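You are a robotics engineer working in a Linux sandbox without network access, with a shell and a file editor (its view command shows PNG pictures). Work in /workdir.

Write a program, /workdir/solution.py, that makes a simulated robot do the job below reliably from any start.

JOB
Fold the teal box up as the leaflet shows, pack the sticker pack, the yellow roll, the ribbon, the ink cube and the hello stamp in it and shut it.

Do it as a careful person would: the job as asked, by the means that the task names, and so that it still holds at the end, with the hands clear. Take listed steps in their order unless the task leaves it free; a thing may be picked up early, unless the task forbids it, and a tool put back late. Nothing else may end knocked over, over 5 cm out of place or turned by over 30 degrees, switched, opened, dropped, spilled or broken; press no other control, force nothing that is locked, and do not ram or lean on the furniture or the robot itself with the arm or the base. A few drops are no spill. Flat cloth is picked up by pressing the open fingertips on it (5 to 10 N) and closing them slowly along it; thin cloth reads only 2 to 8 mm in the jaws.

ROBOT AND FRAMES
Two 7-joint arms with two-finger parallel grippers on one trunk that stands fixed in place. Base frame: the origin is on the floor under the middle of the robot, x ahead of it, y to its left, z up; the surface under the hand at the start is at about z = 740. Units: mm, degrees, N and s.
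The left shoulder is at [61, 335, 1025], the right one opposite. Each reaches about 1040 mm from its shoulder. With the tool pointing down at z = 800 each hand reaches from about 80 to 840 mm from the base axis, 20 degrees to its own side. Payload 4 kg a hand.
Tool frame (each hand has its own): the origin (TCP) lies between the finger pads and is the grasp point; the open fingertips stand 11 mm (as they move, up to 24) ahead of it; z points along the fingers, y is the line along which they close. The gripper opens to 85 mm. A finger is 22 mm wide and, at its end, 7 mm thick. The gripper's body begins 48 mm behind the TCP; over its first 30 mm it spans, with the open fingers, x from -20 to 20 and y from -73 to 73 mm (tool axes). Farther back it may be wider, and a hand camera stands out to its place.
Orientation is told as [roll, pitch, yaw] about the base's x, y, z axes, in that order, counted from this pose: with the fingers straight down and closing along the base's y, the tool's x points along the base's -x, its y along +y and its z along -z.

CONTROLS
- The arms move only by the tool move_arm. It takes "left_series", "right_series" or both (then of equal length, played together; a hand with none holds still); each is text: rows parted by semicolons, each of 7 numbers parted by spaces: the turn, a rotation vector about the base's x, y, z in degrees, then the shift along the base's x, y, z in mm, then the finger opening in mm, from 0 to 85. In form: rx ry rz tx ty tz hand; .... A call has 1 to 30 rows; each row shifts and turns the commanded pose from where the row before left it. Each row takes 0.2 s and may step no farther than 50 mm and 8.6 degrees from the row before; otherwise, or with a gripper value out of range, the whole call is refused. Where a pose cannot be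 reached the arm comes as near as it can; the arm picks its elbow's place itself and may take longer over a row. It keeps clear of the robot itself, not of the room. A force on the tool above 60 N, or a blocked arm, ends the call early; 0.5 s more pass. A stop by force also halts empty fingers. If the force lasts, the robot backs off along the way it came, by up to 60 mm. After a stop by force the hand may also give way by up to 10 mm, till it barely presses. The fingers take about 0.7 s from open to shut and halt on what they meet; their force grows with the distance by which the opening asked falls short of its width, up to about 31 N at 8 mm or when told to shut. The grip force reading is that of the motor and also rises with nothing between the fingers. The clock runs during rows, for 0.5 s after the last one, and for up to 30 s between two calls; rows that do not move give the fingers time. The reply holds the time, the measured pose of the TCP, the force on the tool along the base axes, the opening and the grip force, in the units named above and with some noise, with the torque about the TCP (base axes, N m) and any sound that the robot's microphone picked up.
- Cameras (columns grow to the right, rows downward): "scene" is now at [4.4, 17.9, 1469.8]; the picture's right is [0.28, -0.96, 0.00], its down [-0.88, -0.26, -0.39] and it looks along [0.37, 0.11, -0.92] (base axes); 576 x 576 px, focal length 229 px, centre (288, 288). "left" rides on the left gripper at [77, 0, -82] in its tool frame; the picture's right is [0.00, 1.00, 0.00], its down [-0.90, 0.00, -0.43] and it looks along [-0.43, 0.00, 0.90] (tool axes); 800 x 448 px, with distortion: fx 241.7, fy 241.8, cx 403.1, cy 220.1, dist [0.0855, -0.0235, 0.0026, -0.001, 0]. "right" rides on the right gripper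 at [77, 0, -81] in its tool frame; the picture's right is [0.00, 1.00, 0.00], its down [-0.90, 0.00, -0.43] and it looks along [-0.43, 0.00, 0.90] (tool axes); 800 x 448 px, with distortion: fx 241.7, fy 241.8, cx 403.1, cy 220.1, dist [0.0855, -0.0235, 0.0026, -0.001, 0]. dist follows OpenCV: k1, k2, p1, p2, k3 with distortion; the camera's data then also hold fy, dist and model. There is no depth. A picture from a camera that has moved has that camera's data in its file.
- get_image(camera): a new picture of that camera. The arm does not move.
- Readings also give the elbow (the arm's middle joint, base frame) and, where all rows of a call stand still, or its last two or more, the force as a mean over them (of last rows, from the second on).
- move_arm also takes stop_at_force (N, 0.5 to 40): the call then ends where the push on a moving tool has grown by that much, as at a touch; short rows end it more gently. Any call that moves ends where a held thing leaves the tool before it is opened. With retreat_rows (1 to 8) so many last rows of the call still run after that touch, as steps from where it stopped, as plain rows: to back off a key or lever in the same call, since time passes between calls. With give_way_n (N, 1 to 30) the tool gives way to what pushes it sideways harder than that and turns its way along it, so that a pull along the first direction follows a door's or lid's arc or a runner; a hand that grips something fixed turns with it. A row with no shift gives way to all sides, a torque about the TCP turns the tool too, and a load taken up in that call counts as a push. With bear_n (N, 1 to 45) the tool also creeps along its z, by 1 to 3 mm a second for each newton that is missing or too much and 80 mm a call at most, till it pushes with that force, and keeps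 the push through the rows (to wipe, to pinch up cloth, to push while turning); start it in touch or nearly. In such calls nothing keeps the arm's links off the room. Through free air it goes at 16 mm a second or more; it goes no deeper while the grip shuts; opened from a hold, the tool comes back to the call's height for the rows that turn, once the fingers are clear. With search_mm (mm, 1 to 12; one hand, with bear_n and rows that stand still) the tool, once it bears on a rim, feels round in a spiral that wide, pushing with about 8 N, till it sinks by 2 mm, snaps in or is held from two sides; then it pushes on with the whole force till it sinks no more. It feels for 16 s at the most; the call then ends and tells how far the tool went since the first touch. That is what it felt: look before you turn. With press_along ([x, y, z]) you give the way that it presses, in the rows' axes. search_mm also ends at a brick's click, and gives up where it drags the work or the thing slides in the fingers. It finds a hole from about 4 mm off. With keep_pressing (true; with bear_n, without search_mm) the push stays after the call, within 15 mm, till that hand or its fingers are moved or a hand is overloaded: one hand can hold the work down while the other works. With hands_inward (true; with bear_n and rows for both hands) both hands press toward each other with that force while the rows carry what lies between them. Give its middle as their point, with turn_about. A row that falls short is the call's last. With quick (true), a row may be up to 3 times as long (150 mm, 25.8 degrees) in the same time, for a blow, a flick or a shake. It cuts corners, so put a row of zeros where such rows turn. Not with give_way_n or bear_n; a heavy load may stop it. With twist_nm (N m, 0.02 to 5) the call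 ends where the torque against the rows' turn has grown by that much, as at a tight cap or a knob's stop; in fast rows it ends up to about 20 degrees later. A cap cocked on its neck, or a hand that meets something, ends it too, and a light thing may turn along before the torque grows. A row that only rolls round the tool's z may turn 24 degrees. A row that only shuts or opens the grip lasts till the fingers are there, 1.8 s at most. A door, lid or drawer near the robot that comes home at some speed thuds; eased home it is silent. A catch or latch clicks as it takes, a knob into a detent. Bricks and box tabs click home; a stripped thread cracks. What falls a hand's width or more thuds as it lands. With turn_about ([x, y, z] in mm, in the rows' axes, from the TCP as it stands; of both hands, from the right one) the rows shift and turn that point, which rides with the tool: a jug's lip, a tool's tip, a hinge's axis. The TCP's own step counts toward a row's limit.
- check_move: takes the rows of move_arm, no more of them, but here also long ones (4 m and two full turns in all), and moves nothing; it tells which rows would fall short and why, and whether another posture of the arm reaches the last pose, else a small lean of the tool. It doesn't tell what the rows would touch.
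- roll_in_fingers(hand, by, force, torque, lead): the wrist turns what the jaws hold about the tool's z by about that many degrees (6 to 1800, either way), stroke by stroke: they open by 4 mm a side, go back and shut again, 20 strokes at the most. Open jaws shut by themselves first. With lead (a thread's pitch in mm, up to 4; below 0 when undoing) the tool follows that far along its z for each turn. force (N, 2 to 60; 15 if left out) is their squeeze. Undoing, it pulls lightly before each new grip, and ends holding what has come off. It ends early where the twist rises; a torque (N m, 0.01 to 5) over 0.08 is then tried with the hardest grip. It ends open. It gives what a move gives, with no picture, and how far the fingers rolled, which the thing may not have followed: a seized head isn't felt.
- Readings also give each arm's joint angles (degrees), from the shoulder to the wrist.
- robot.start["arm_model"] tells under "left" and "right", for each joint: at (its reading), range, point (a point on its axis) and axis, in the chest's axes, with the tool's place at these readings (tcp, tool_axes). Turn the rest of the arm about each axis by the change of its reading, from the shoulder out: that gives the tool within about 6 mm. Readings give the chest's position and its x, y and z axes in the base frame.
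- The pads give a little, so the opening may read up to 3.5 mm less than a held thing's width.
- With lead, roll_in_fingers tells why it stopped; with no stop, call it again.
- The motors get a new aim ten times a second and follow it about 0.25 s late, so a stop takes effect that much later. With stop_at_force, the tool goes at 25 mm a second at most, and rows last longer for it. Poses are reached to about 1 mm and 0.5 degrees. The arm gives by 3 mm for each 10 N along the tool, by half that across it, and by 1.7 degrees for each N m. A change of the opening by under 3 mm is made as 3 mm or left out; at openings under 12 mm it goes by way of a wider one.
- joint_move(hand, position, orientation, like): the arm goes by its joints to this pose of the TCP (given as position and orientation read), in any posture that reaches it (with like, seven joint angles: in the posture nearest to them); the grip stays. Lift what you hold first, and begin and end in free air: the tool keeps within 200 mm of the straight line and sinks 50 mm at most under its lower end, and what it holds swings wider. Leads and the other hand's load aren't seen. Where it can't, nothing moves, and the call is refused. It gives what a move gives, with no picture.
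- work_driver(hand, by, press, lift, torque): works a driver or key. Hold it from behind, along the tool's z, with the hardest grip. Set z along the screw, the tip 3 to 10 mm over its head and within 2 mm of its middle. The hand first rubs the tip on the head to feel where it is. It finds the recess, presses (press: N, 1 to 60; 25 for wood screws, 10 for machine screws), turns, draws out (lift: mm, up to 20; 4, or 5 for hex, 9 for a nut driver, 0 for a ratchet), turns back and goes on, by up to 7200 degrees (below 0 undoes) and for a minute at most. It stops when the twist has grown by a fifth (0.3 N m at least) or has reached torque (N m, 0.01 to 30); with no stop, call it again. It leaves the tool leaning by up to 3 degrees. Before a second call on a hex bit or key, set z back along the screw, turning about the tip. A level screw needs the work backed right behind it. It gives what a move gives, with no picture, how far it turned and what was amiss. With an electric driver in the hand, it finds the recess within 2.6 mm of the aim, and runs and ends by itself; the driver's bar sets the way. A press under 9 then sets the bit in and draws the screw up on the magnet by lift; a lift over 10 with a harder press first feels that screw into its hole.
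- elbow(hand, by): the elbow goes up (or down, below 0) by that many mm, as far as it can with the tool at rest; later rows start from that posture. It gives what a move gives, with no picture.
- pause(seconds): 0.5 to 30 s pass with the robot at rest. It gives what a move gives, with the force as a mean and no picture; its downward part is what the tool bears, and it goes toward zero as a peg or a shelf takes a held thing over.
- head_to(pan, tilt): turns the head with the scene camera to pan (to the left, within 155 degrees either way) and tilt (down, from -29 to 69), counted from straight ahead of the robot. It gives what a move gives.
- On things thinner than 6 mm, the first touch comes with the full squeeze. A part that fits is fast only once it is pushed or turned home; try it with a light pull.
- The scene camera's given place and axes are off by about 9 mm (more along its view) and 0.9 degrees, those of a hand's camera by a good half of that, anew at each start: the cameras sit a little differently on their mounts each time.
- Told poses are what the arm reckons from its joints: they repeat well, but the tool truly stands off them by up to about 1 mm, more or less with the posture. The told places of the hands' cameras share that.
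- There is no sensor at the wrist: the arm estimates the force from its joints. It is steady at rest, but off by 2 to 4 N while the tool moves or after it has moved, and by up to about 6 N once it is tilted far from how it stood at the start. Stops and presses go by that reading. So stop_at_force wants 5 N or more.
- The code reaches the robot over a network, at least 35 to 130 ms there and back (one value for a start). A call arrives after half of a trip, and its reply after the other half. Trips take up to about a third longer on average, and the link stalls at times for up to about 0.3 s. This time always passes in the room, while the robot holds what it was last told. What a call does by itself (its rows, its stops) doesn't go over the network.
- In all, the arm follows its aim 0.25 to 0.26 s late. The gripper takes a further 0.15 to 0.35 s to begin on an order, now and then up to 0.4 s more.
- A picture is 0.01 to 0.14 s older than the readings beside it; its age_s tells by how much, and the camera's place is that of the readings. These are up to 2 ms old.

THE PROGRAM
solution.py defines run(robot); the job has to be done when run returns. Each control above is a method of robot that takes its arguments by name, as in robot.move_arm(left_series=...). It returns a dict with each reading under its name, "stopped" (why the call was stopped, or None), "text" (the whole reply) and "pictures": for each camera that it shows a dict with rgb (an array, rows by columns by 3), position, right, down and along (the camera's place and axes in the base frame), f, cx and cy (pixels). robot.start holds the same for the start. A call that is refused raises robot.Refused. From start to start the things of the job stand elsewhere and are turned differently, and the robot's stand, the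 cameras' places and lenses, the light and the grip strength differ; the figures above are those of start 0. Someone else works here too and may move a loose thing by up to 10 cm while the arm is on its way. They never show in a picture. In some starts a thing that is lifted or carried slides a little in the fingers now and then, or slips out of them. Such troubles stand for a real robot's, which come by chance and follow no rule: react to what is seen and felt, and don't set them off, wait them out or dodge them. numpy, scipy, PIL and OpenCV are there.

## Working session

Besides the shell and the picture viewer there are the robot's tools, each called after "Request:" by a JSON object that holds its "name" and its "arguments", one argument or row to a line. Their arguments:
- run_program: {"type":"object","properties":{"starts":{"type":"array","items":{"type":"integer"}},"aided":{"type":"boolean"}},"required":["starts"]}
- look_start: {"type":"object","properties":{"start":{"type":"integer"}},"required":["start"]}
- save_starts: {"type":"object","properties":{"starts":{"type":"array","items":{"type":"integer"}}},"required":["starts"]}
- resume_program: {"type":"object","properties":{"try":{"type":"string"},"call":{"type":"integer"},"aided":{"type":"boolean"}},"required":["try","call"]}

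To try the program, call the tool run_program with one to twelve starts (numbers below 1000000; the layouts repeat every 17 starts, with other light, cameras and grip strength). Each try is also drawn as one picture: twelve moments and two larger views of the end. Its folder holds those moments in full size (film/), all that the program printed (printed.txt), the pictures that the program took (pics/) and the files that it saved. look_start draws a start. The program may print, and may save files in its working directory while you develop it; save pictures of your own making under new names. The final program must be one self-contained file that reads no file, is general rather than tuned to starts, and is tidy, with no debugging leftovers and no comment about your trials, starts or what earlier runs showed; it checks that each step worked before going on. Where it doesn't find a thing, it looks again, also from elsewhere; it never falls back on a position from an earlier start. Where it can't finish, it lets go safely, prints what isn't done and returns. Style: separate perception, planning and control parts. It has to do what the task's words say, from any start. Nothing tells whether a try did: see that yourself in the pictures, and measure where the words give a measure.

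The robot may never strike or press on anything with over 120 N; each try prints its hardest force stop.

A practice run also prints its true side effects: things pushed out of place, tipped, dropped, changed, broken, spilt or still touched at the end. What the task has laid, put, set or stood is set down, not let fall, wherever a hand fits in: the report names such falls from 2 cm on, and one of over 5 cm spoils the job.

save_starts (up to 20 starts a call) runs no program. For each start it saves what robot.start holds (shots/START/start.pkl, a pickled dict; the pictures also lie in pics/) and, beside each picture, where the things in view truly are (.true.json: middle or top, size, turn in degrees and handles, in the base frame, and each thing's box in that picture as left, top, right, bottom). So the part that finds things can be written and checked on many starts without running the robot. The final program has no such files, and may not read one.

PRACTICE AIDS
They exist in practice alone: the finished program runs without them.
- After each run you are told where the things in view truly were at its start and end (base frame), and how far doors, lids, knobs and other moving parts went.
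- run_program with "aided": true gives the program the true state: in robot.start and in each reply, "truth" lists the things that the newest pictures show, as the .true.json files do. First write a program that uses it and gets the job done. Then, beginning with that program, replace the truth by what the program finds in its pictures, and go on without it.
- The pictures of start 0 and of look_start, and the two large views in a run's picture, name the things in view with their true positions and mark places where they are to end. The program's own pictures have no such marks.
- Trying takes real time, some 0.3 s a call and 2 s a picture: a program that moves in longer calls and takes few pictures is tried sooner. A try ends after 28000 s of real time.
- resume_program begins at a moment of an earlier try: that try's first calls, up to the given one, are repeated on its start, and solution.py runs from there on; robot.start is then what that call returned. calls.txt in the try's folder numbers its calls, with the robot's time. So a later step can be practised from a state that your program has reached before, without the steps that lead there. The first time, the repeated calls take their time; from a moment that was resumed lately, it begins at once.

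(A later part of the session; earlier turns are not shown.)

Request:
{"name": "run_program", "arguments": {
  "starts": [0],
  "aided": true
}}

```text
start 0: the program ran to its end; ended at 17 s after 20 calls; force stops 0; side effects: none; picture: runs/002_start0/film.png
truly, at the start (base frame, mm): teal box middle [409.0, -109.0, 741.0], turned 165.0 degrees; sticker pack middle [490.0, 136.0, 748.0], turned -57.0 degrees; teal box inside top [408.0, -110.0, 743.0], turned 165.0 degrees; yellow roll middle [479.0, 245.0, 751.0], turned 138.0 degrees; ribbon middle [314.0, 105.0, 749.0], turned -25.0 degrees; ink cube middle [368.0, 170.0, 749.0], turned 170.0 degrees; hello stamp middle [319.0, 334.0, 750.0], turned 14.0 degrees; black thumb nut middle [500.0, 500.0, 867.0], turned -90.0 degrees; white drive gear middle [500.0, 500.0, 853.0], turned -90.0 degrees; ball bearing middle [500.0, 500.0, 829.0], turned -90.0 degrees; brass sleeve middle [500.0, 500.0, 815.0], turned -90.0 degrees; green guide wheel middle [500.0, 500.0, 801.0], turned -90.0 degrees; worn roller middle [500.0, 500.0, 782.0], turned -90.0 degrees; new roller middle [450.0, 380.0, 754.0], turned -90.0 degrees; teal box leaflet middle [699.0, -93.0, 873.0], turned -94.0 degrees; teal box left side middle [514.0, -137.0, 741.0], turned to 0.0 degrees (shut 90.0, open 0.0)
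truly, at the end (base frame, mm): teal box middle [409.0, -109.0, 741.0], turned 165.0 degrees; sticker pack middle [490.0, 136.0, 748.0], turned -57.0 degrees; teal box inside top [408.0, -110.0, 743.0], turned 165.0 degrees; yellow roll middle [479.0, 245.0, 751.0], turned 138.0 degrees; ribbon middle [314.0, 105.0, 749.0], turned -25.0 degrees; ink cube middle [368.0, 170.0, 749.0], turned 170.0 degrees; hello stamp middle [319.0, 334.0, 750.0], turned 14.0 degrees; teal box lid middle [355.0, -305.0, 741.0], turned to 0.0 degrees (shut 90.0, open 0.0); teal box left lid wing middle [450.0, -334.0, 741.0], turned to 0.0 degrees (shut 90.0, open 0.0); teal box back wall middle [381.0, -209.0, 741.0], turned to -0.0 degrees (shut 90.0, open 0.0); teal box lid flap middle [331.0, -396.0, 741.0], turned to 0.0 degrees (shut 90.0, open 0.0); teal box left back ear middle [487.0, -237.0, 741.0], turned to 0.0 degrees (shut 90.0, open 0.0); black thumb nut middle [500.0, 500.0, 867.0], turned -90.0 degrees; teal box right lid wing middle [259.0, -281.0, 741.0], turned to 0.0 degrees (shut 90.0, open 0.0); white drive gear middle [500.0, 500.0, 853.0], turned -90.0 degrees; ball bearing middle [500.0, 500.0, 829.0], turned -90.0 degrees
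truly, parts that move: teal box left side turns from 90 (shut) to 0 (open) degrees: 0 at the start, 0 to 0 on the way, 0 at the end; teal box left front ear turns from 90 (shut) to 0 (open) degrees: -0 at the start, -0 to -0 on the way, -0 at the end; teal box left back ear turns from 90 (shut) to 0 (open) degrees: 0 at the start, 0 to 0 on the way, 0 at the end; teal box wall top turns from 90 (shut) to 0 (open) degrees: -0 at the start, -0 to -0 on the way, -0 at the end; teal box inner wall turns from 90 (shut) to 0 (open) degrees: 0 at the start, 0 to 0 on the way, 0 at the end; teal box back wall turns from 90 (shut) to 0 (open) degrees: -0 at the start, -0 to -0 on the way, -0 at the end; teal box left lid wing turns from 90 (shut) to 0 (open) degrees: 0 at the start, 0 to 0 on the way, 0 at the end; teal box front wall turns from 90 (shut) to 0 (open) degrees: -0 at the start, -0 to -0 on the way, -0 at the end
n: [0.0, 0.0, 0.0]
left_ft_force: [0.0, -0.9, -0.5]
left_moment: [0.04, 0.09, -0.03]
left_width: 85.1
left_gripper_force: 0.1
left_joint angles: [8.6, 19.3, 26.0, 94.4, -8.9, 68.5, -160.6]
left_elbow: [201.1, 315.2, 1421.0]
right_position: [428.9, -168.9, 828.7]
right_orientation: [-0.1, 25.2, -15.3]
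right_ft_force: [0.0, 1.7, -0.3]
right_moment: [-0.25, 0.05, 0.15]
right_width: 85.1
right_gripper_force: 0.1
right_joint angles: [-5.4, 48.8, -33.6, 90.5, 10.3, 67.4, 136.2]
right_elbow: [372.1, -366.1, 1305.0]
right joints allow a turn about the tool's z of: [360.0, -90.0]
chest position: [-0.1, 0.1, 1024.7]
chest axes: [[1.0, 0.0, 0.0], [0.0, 1.0, 0.0], [0.0, 0.0, 1.0]]
head pan, tilt: [16.5, 67.1] ['stopped', 'text', 'time', 'left_position', 'left_orientation', 'left_ft_force', 'left_moment', 'left_width', 'left_gripper_force', 'left_joint angles', 'left_elbow', 'right_position', 'right_orientation', 'right_ft_force', 'right_moment', 'right_width', 'right_gripper_force', 'right_joint angles', 'right_elbow', "right joints allow a turn about the tool's z of", 'chest position', 'chest axes', 'head pan, tilt', 'truth', 'pictures'] []
taken ['stopped', 'text', 'taken', 'truth', 'pictures'] ['right']
time: 17.0
left_position: [478.0, 405.7, 995.0]
left_orientation: [0.0, 0.1, 0.0]
left_ft_force: [-0.4, -0.3, 0.3]
left_moment: [-0.06, 0.07, -0.08]
left_width: 85.1
left_gripper_force: 0.0
left_joint angles: [8.6, 19.3, 26.0, 94.4, -9.0, 68.5, -160.6]
left_elbow: [201.1, 315.2, 1421.0]
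right_position: [400.2, -309.7, 830.4]
right_orientation: [0.3, 25.0, -14.7]
right_ft_force: [1.3, 2.8, -1.2]
right_moment: [-0.32, 0.32, 0.27]
right_width: 85.1
right_gripper_force: 0.0
right_joint angles: [-23.1, 44.3, -33.5, 100.2, 14.7, 65.9, 149.3]
right_elbow: [325.1, -451.1, 1328.0]
right joints allow a turn about the tool's z of: [360.0, -80.0]
chest position: [-0.1, 0.1, 1024.7]
chest axes: [[1.0, -0.0001, 0.0], [0.0001, 1.0, 0.0], [0.0, 0.0, 1.0]]
head pan, tilt: [16.5, 67.1] ['stopped', 'text', 'time', 'left_position', 'left_orientation', 'left_ft_force', 'left_moment', 'left_width', 'left_gripper_force', 'left_joint angles', 'left_elbow', 'right_position', 'right_orientation', 'right_ft_force', 'right_moment', 'right_width', 'right_gripper_force', 'right_joint angles', 'right_elbow', "right joints allow a turn about the tool's z of", 'chest position', 'chest axes', 'head pan, tilt', 'truth', 'pictures'] []
taken ['stopped', 'text', 'taken', 'truth', 'pictures'] ['right']
```

```bash
cd /workdir; ls -R runs/002_start0 | head -70; cat runs/002_start0/calls.txt | cut -c1-200; head -60 runs/002_start0/printed.txt | cut -c1-300
```

```text
runs/002_start0:
calls.txt
film
film.png
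pics
printed.txt
solution.py

runs/002_start0/film:
00_0s.png
01_0s.png
02_6s.png
03_6s.png
04_6s.png
05_11s.png
06_11s.png
07_17s.png
08_17s.png
09_17s.png
10_17s.png
11_17s.png

runs/002_start0/pics:
000_left.json
000_left.png
000_right.json
000_right.png
000_scene.json
000_scene.png
002_right.json
002_right.png
004_right.json
004_right.png
006_right.json
006_right.png
009_right.json
009_right.png
011_right.json
011_right.png
013_right.json
013_right.png
016_right.json
016_right.png
018_right.json
018_right.png
020_right.json
020_right.png
023_right.json
023_right.png
1 1.5 s move_arm
2 1.5 s get_image
3 2.8 s move_arm
4 2.9 s get_image
5 4.6 s move_arm
6 4.7 s get_image
7 6.2 s move_arm
8 6.3 s get_image
9 8.0 s move_arm
10 8.1 s get_image
11 9.5 s move_arm
12 9.5 s get_image
13 11.3 s move_arm
14 11.3 s get_image
15 13.5 s move_arm
16 13.6 s get_image
17 15.5 s move_arm
18 15.6 s get_image
19 17.0 s move_arm
20 17.0 s get_image
[{'name': 'teal box', 'centre': [409.0, -109.0, 741.0], 'size': [173.0, 163.0, 3.0], 'yaw': 165.0, 'tilt': 0, 'foot_top_z': [740.0, 743.0]}, {'name': 'sticker pack', 'centre': [490.0, 136.0, 748.0], 'size': [70.0, 50.0, 16.0], 'yaw': -57.0, 'tilt': 0, 'foot_top_z': [740.0, 756.0]}, {'name': 'teal bo
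time: 1.5
left_position: [477.9, 405.7, 995.0]
left_orientation: [0.0, 0.1, 0.0]
left_ft_force: [0.1, -0.5, -0.9]
left_moment: [0.05, 0.04, 0.03]
left_width: 85.1
left_gripper_force: 0.0
left_joint angles: [8.6, 19.3, 26.0, 94.4, -8.9, 68.5, -160.6]
left_elbow: [200.8, 315.0, 1421.0]
right_position: [540.5, -93.3, 1000.5]
right_orientation: [0.1, -29.9, 0.0]
right_ft_force: [-0.9, -0.4, -0.3]
right_moment: [-0.02, -0.06, 0.16]
right_width: 85.1
right_gripper_force: 0.0
right_joint angles: [15.5, 20.5, -27.2, 101.1, 41.9, 43.8, 114.0]
right_elbow: [201.0, -296.9, 1420.0]
right joints allow a turn about the tool's z of: [360.0, -70.0]
chest position: [-0.1, -0.0, 1024.7]
chest axes: [[1.0, 0.0, 0.0], [0.0, 1.0, 0.0001], [0.0, -0.0001, 1.0]]
head pan, tilt: [16.5, 67.1] ['stopped', 'text', 'time', 'left_position', 'left_orientation', 'left_ft_force', 'left_moment', 'left_width', 'left_gripper_force', 'left_joint angles', 'left_elbow', 'right_position', 'right_orientation', 'right_ft_force', 'right_moment', 'right_width', 'right_gripper_
taken ['stopped', 'text', 'taken', 'truth', 'pictures'] ['right']
time: 2.8
left_position: [477.9, 405.8, 995.2]
left_orientation: [0.0, 0.0, 0.0]
left_ft_force: [-0.4, 0.2, -0.6]
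left_moment: [-0.12, -0.03, 0.04]
left_width: 85.1
left_gripper_force: 0.2
left_joint angles: [8.6, 19.2, 26.0, 94.4, -8.9, 68.5, -160.6]
left_elbow: [199.8, 315.0, 1421.0]
right_position: [559.3, -93.1, 989.6]
right_orientation: [0.0, -10.1, 0.2]
right_ft_force: [-1.3, 0.4, -0.6]
right_moment: [-0.13, -0.11, 0.16]
right_width: 85.1
right_gripper_force: 0.1
right_joint angles: [8.5, 33.2, -33.4, 78.1, 25.7, 66.7, 135.1]
right_elbow: [285.9, -303.1, 1379.0]
right joints allow a turn about the tool's z of: [360.0, -60.0]
chest position: [-0.1, 0.1, 1024.7]
chest axes: [[1.0, 0.0, 0.0], [0.0, 1.0, 0.0], [0.0, 0.0, 1.0]]
head pan, tilt: [16.5, 67.1] ['stopped', 'text', 'time', 'left_position', 'left_orientation', 'left_ft_force', 'left_moment', 'left_width', 'left_gripper_force', 'left_joint angles', 'left_elbow', 'right_position', 'right_orientation', 'right_ft_force', 'right_moment', 'right_width', 'right_gripper_
taken ['stopped', 'text', 'taken', 'truth', 'pictures'] ['right']
time: 4.6
left_position: [477.9, 405.7, 995.1]
left_orientation: [0.0, 0.0, 0.0]
left_ft_force: [0.2, -0.1, -0.1]
left_moment: [-0.1, 0.11, -0.04]
left_width: 85.1
left_gripper_force: 0.1
left_joint angles: [8.6, 19.2, 26.0, 94.4, -8.9, 68.5, -160.6]
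left_elbow: [201.1, 314.8, 1421.0]
right_position: [589.9, -10.3, 990.4]
right_orientation: [-0.3, -10.0, -0.2]
right_ft_force: [1.7, 3.1, 0.2]
right_moment: [-0.42, 0.29, 0.01]
right_width: 85.1
right_gripper_force: 0.0
```

View /workdir/runs/002_start0/film.png

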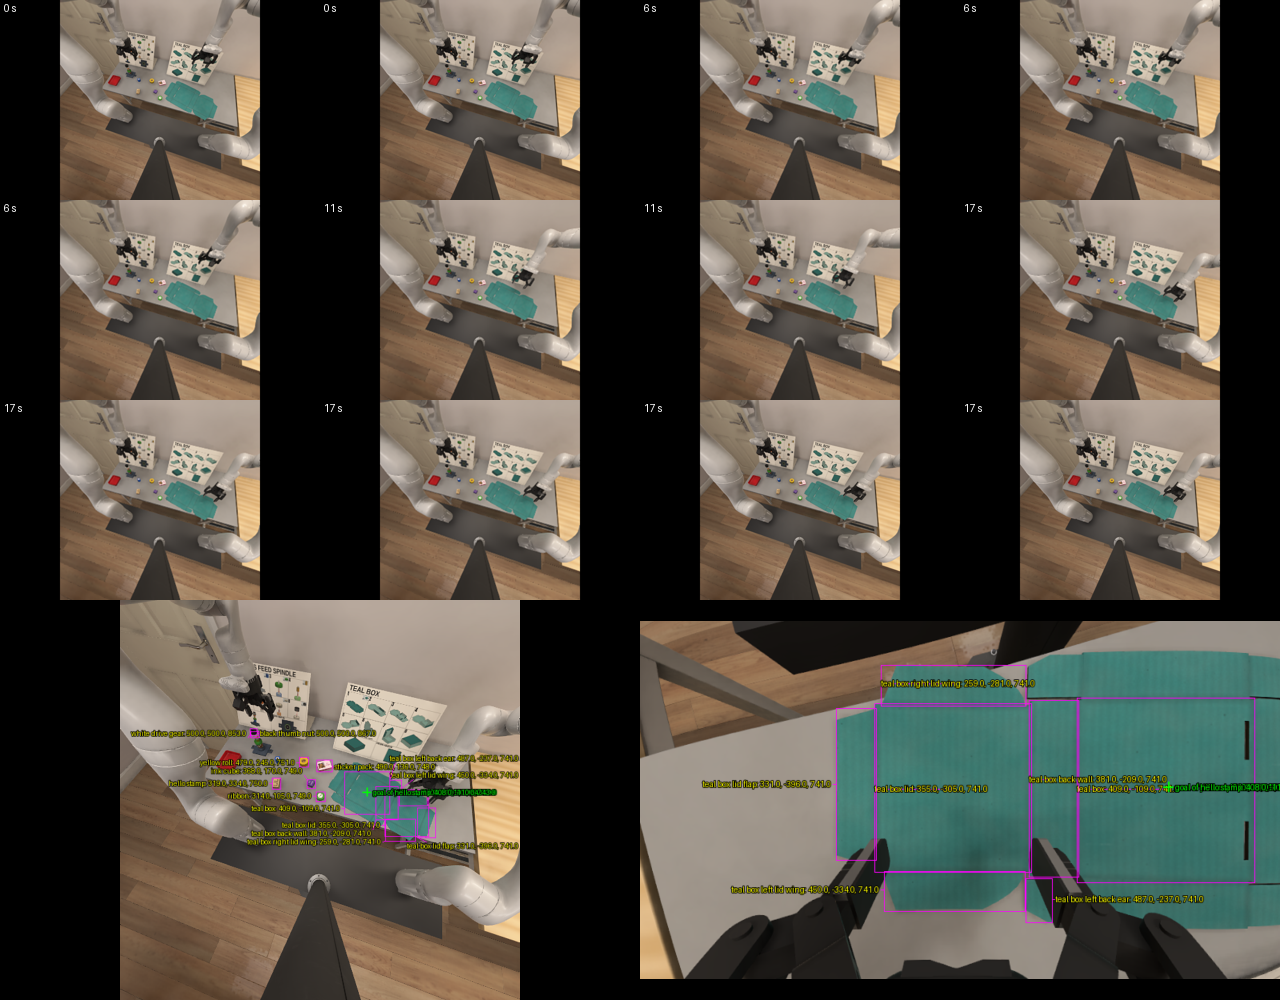

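```bash
cd /workdir; python3 -c "
from PIL import Image
d='runs/002_start0/pics/'
def g(n): return Image.open(d+n+'_right.png').rotate(180).resize((1600,896),Image.LANCZOS)
for i,n in enumerate(['002','004','006','009','011','013']): g(n).save(f'pics/l{i}.png')
"
```

```text
(no output)
```

View /workdir/pics/l0.png

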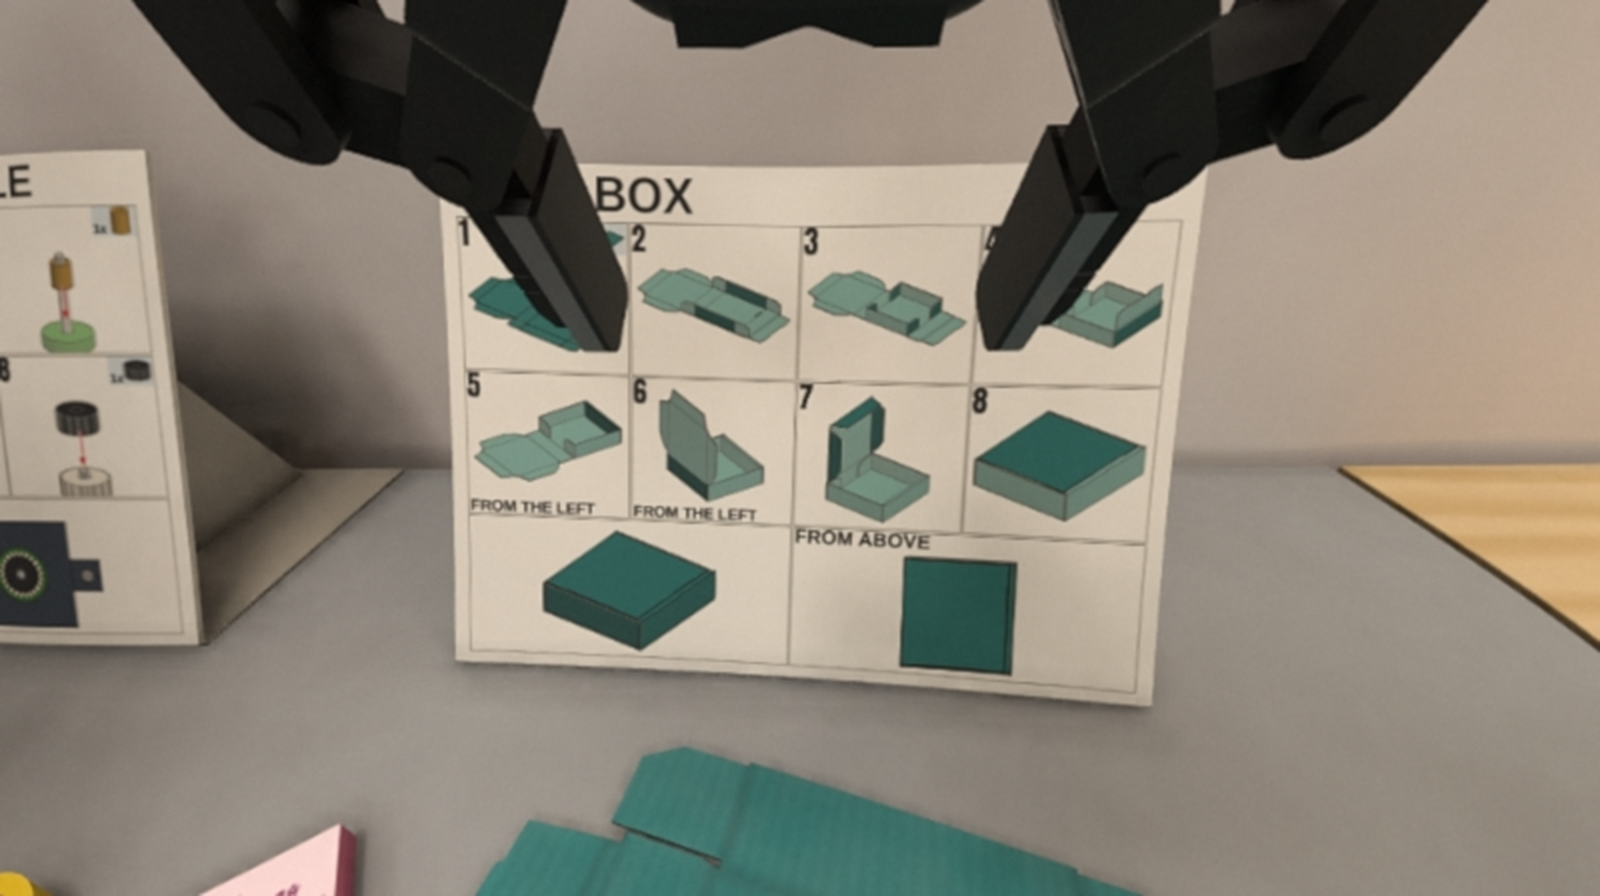

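View /workdir/pics/l4.png

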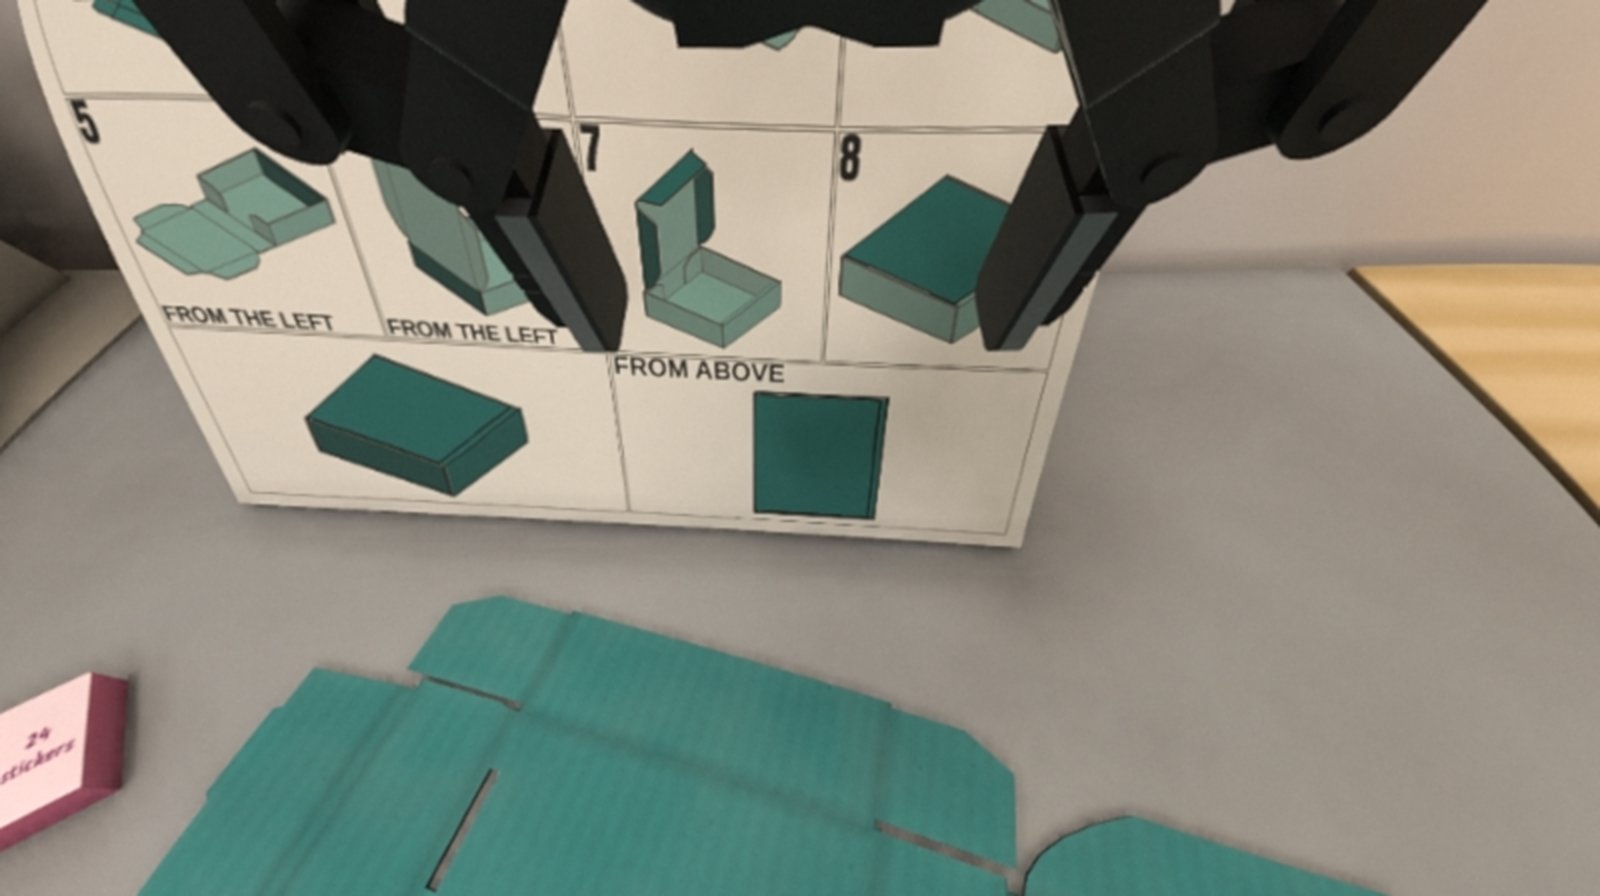

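```bash
cd /workdir; cat > dev/tools.py <<'EOF'
import json, numpy as np, cv2
from PIL import Image
def load(path):
    d=json.load(open(path.replace('.png','.json')))
    for k in ('position','right','down','along'): d[k]=np.array(d[k],float)
    d['rgb']=np.array(Image.open(path).convert('RGB'))
    return d
def project(c,P):
    P=np.asarray(P,float)-c['position']
    z=P@c['along']; x=P@c['right']/z; y=P@c['down']/z
    if 'dist' in c:
        k1,k2,p1,p2,k3=c['dist']; r2=x*x+y*y
        rad=1+k1*r2+k2*r2*r2+k3*r2**3
        xd=x*rad+2*p1*x*y+p2*(r2+2*x*x); yd=y*rad+p1*(r2+2*y*y)+2*p2*x*y
        bad=(r2>3.6)
        x,y=np.where(bad,99,xd),np.where(bad,99,yd)
    u=c['cx']+c['f']*x; v=c['cy']+c.get('fy',c['f'])*y
    return np.stack([np.where(z>1,u,-1e4),np.where(z>1,v,-1e4)],-1)
def ortho(c,origin,ax,ay,nx,ny,res):
    i,j=np.meshgrid(np.arange(nx),np.arange(ny))
    P=np.array(origin)+i[...,None]*res*np.array(ax)+j[...,None]*res*np.array(ay)
    uv=project(c,P).astype(np.float32)
    return cv2.remap(c['rgb'],uv[...,0],uv[...,1],cv2.INTER_CUBIC)
EOF
python3 -c "
import sys; sys.path.insert(0,'dev')
from tools import *
a=np.radians(165); X=np.array([np.cos(a),np.sin(a),0]); Y=np.array([-np.sin(a),np.cos(a),0])
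C=np.array([409,-109,743.])
for n in ['016','018','020','023']:
    c=load(f'runs/002_start0/pics/{n}_right.png')
    res=1/3
    im=ortho(c,C-200*Y-150*X,Y,X,1620,900,res).copy()
    for k in range(-200,341,10):
        cv2.line(im,(int((k+200)*3),0),(int((k+200)*3),8 if k%50 else 900),(255,255,0),1)
        if k%50==0: cv2.putText(im,str(k),(int((k+200)*3)+2,22),0,0.5,(255,255,0),1)
    for k in range(-150,151,10):
        cv2.line(im,(0,int((k+150)*3)),(8 if k%50 else 1620,int((k+150)*3)),(255,255,0),1)
        if k%50==0: cv2.putText(im,str(k),(10,int((k+150)*3)-2),0,0.5,(255,255,0),1)
    Image.fromarray(im).save(f'pics/o{n}.png')
"; python3 -c "
from PIL import Image
a=Image.open('/workdir/pics/l2.png');b=Image.open('/workdir/pics/l3.png')
W=Image.new('RGB',(1600,1000));W.paste(a.crop((0,0,1600,500)),(0,0));W.paste(b.crop((0,0,1600,500)),(0,500));W.save('/workdir/pics/l.png')"
```

```text
(no output)
```

View /workdir/pics/o016.png

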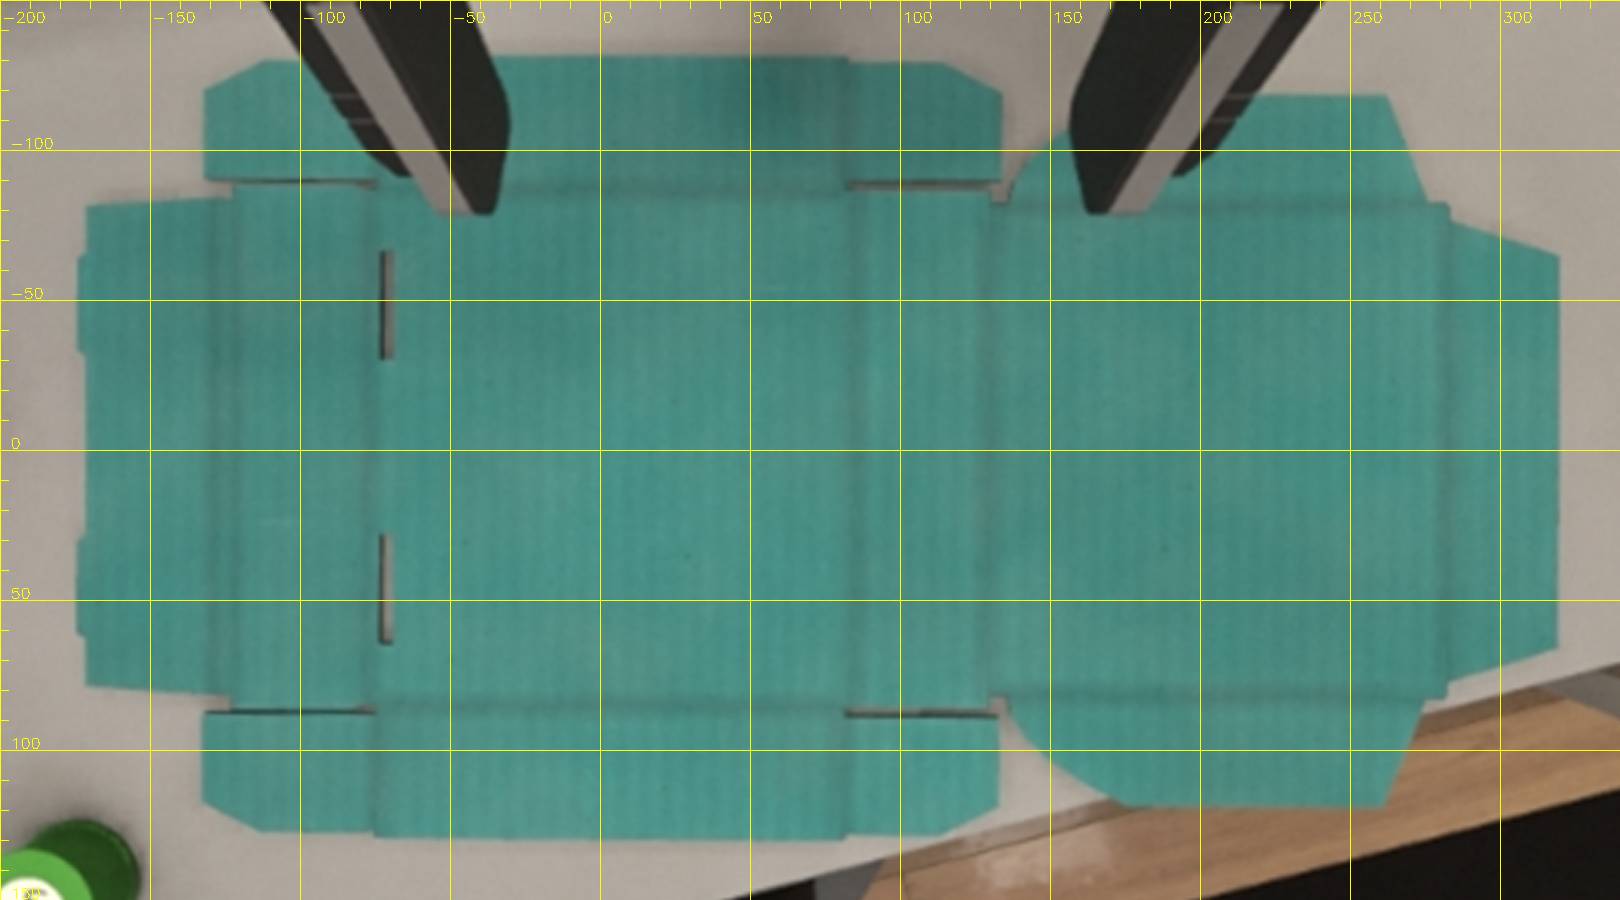

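View /workdir/pics/o018.png

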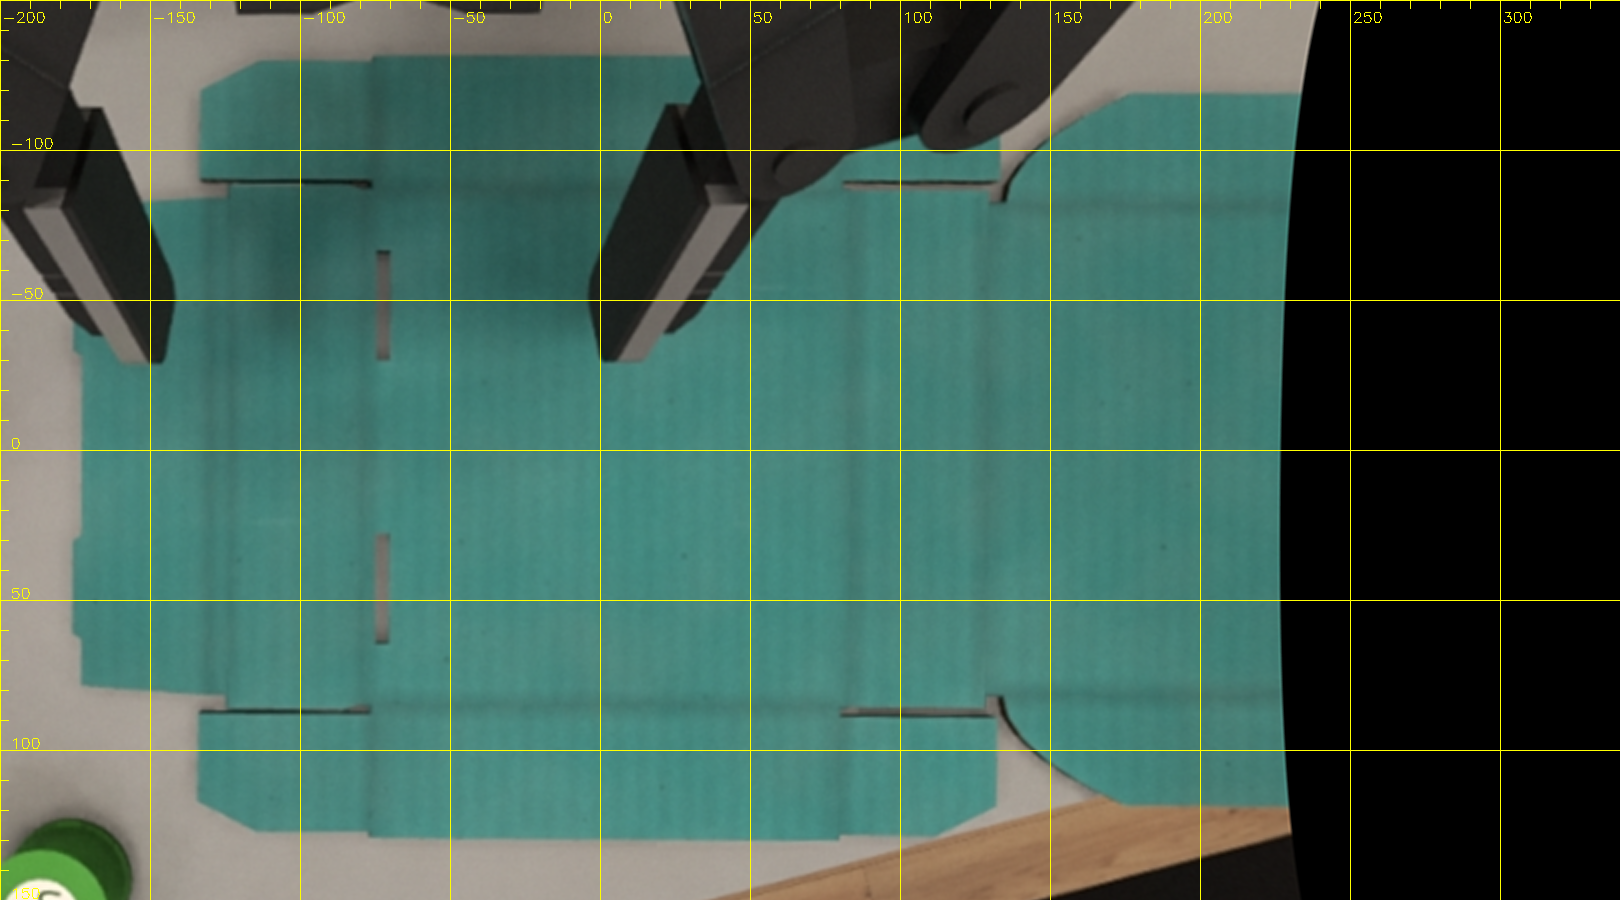

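View /workdir/pics/l.png

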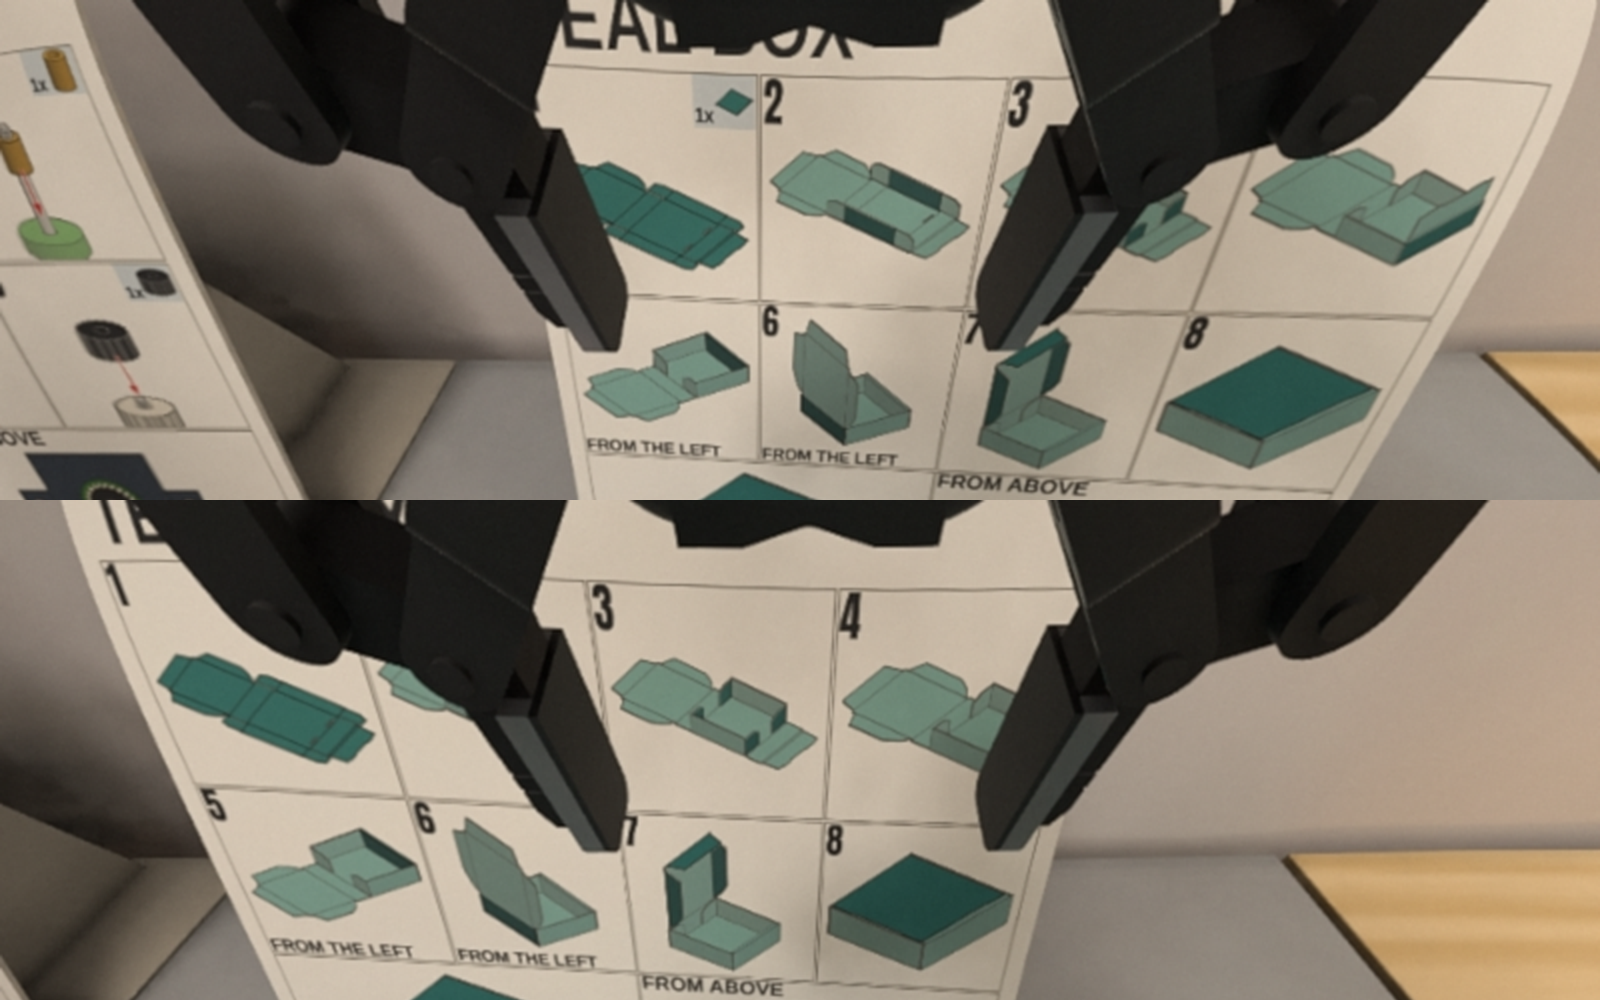

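```bash
cd /workdir; python3 -c "
import sys; sys.path.insert(0,'dev')
from tools import *
ims=[]
for i in range(17):
    c=load(f'shots/{i}/pics/000_scene.png')
    res=3
    im=ortho(c,[950,700,740],[0,-1,0],[-1,0,0],530,280,res).copy()
    for y in range(-800,701,200):
        cv2.line(im,(int((700-y)/res),0),(int((700-y)/res),280),(255,255,0) if y else (255,0,0),1)
    for x in range(200,951,200):
        cv2.line(im,(0,int((950-x)/res)),(530,int((950-x)/res)),(255,255,0) if x!=400 else (255,0,0),1)
    cv2.putText(im,str(i),(5,20),0,0.7,(255,0,0),2)
    ims.append(im)
ims.append(ims[0]*0)
for k in range(2):
    Image.fromarray(np.vstack([np.hstack(ims[k*9+j*3:k*9+j*3+3]) for j in range(3)])).save(f'pics/m{k}.png')
"
```

```text
(no output)
```

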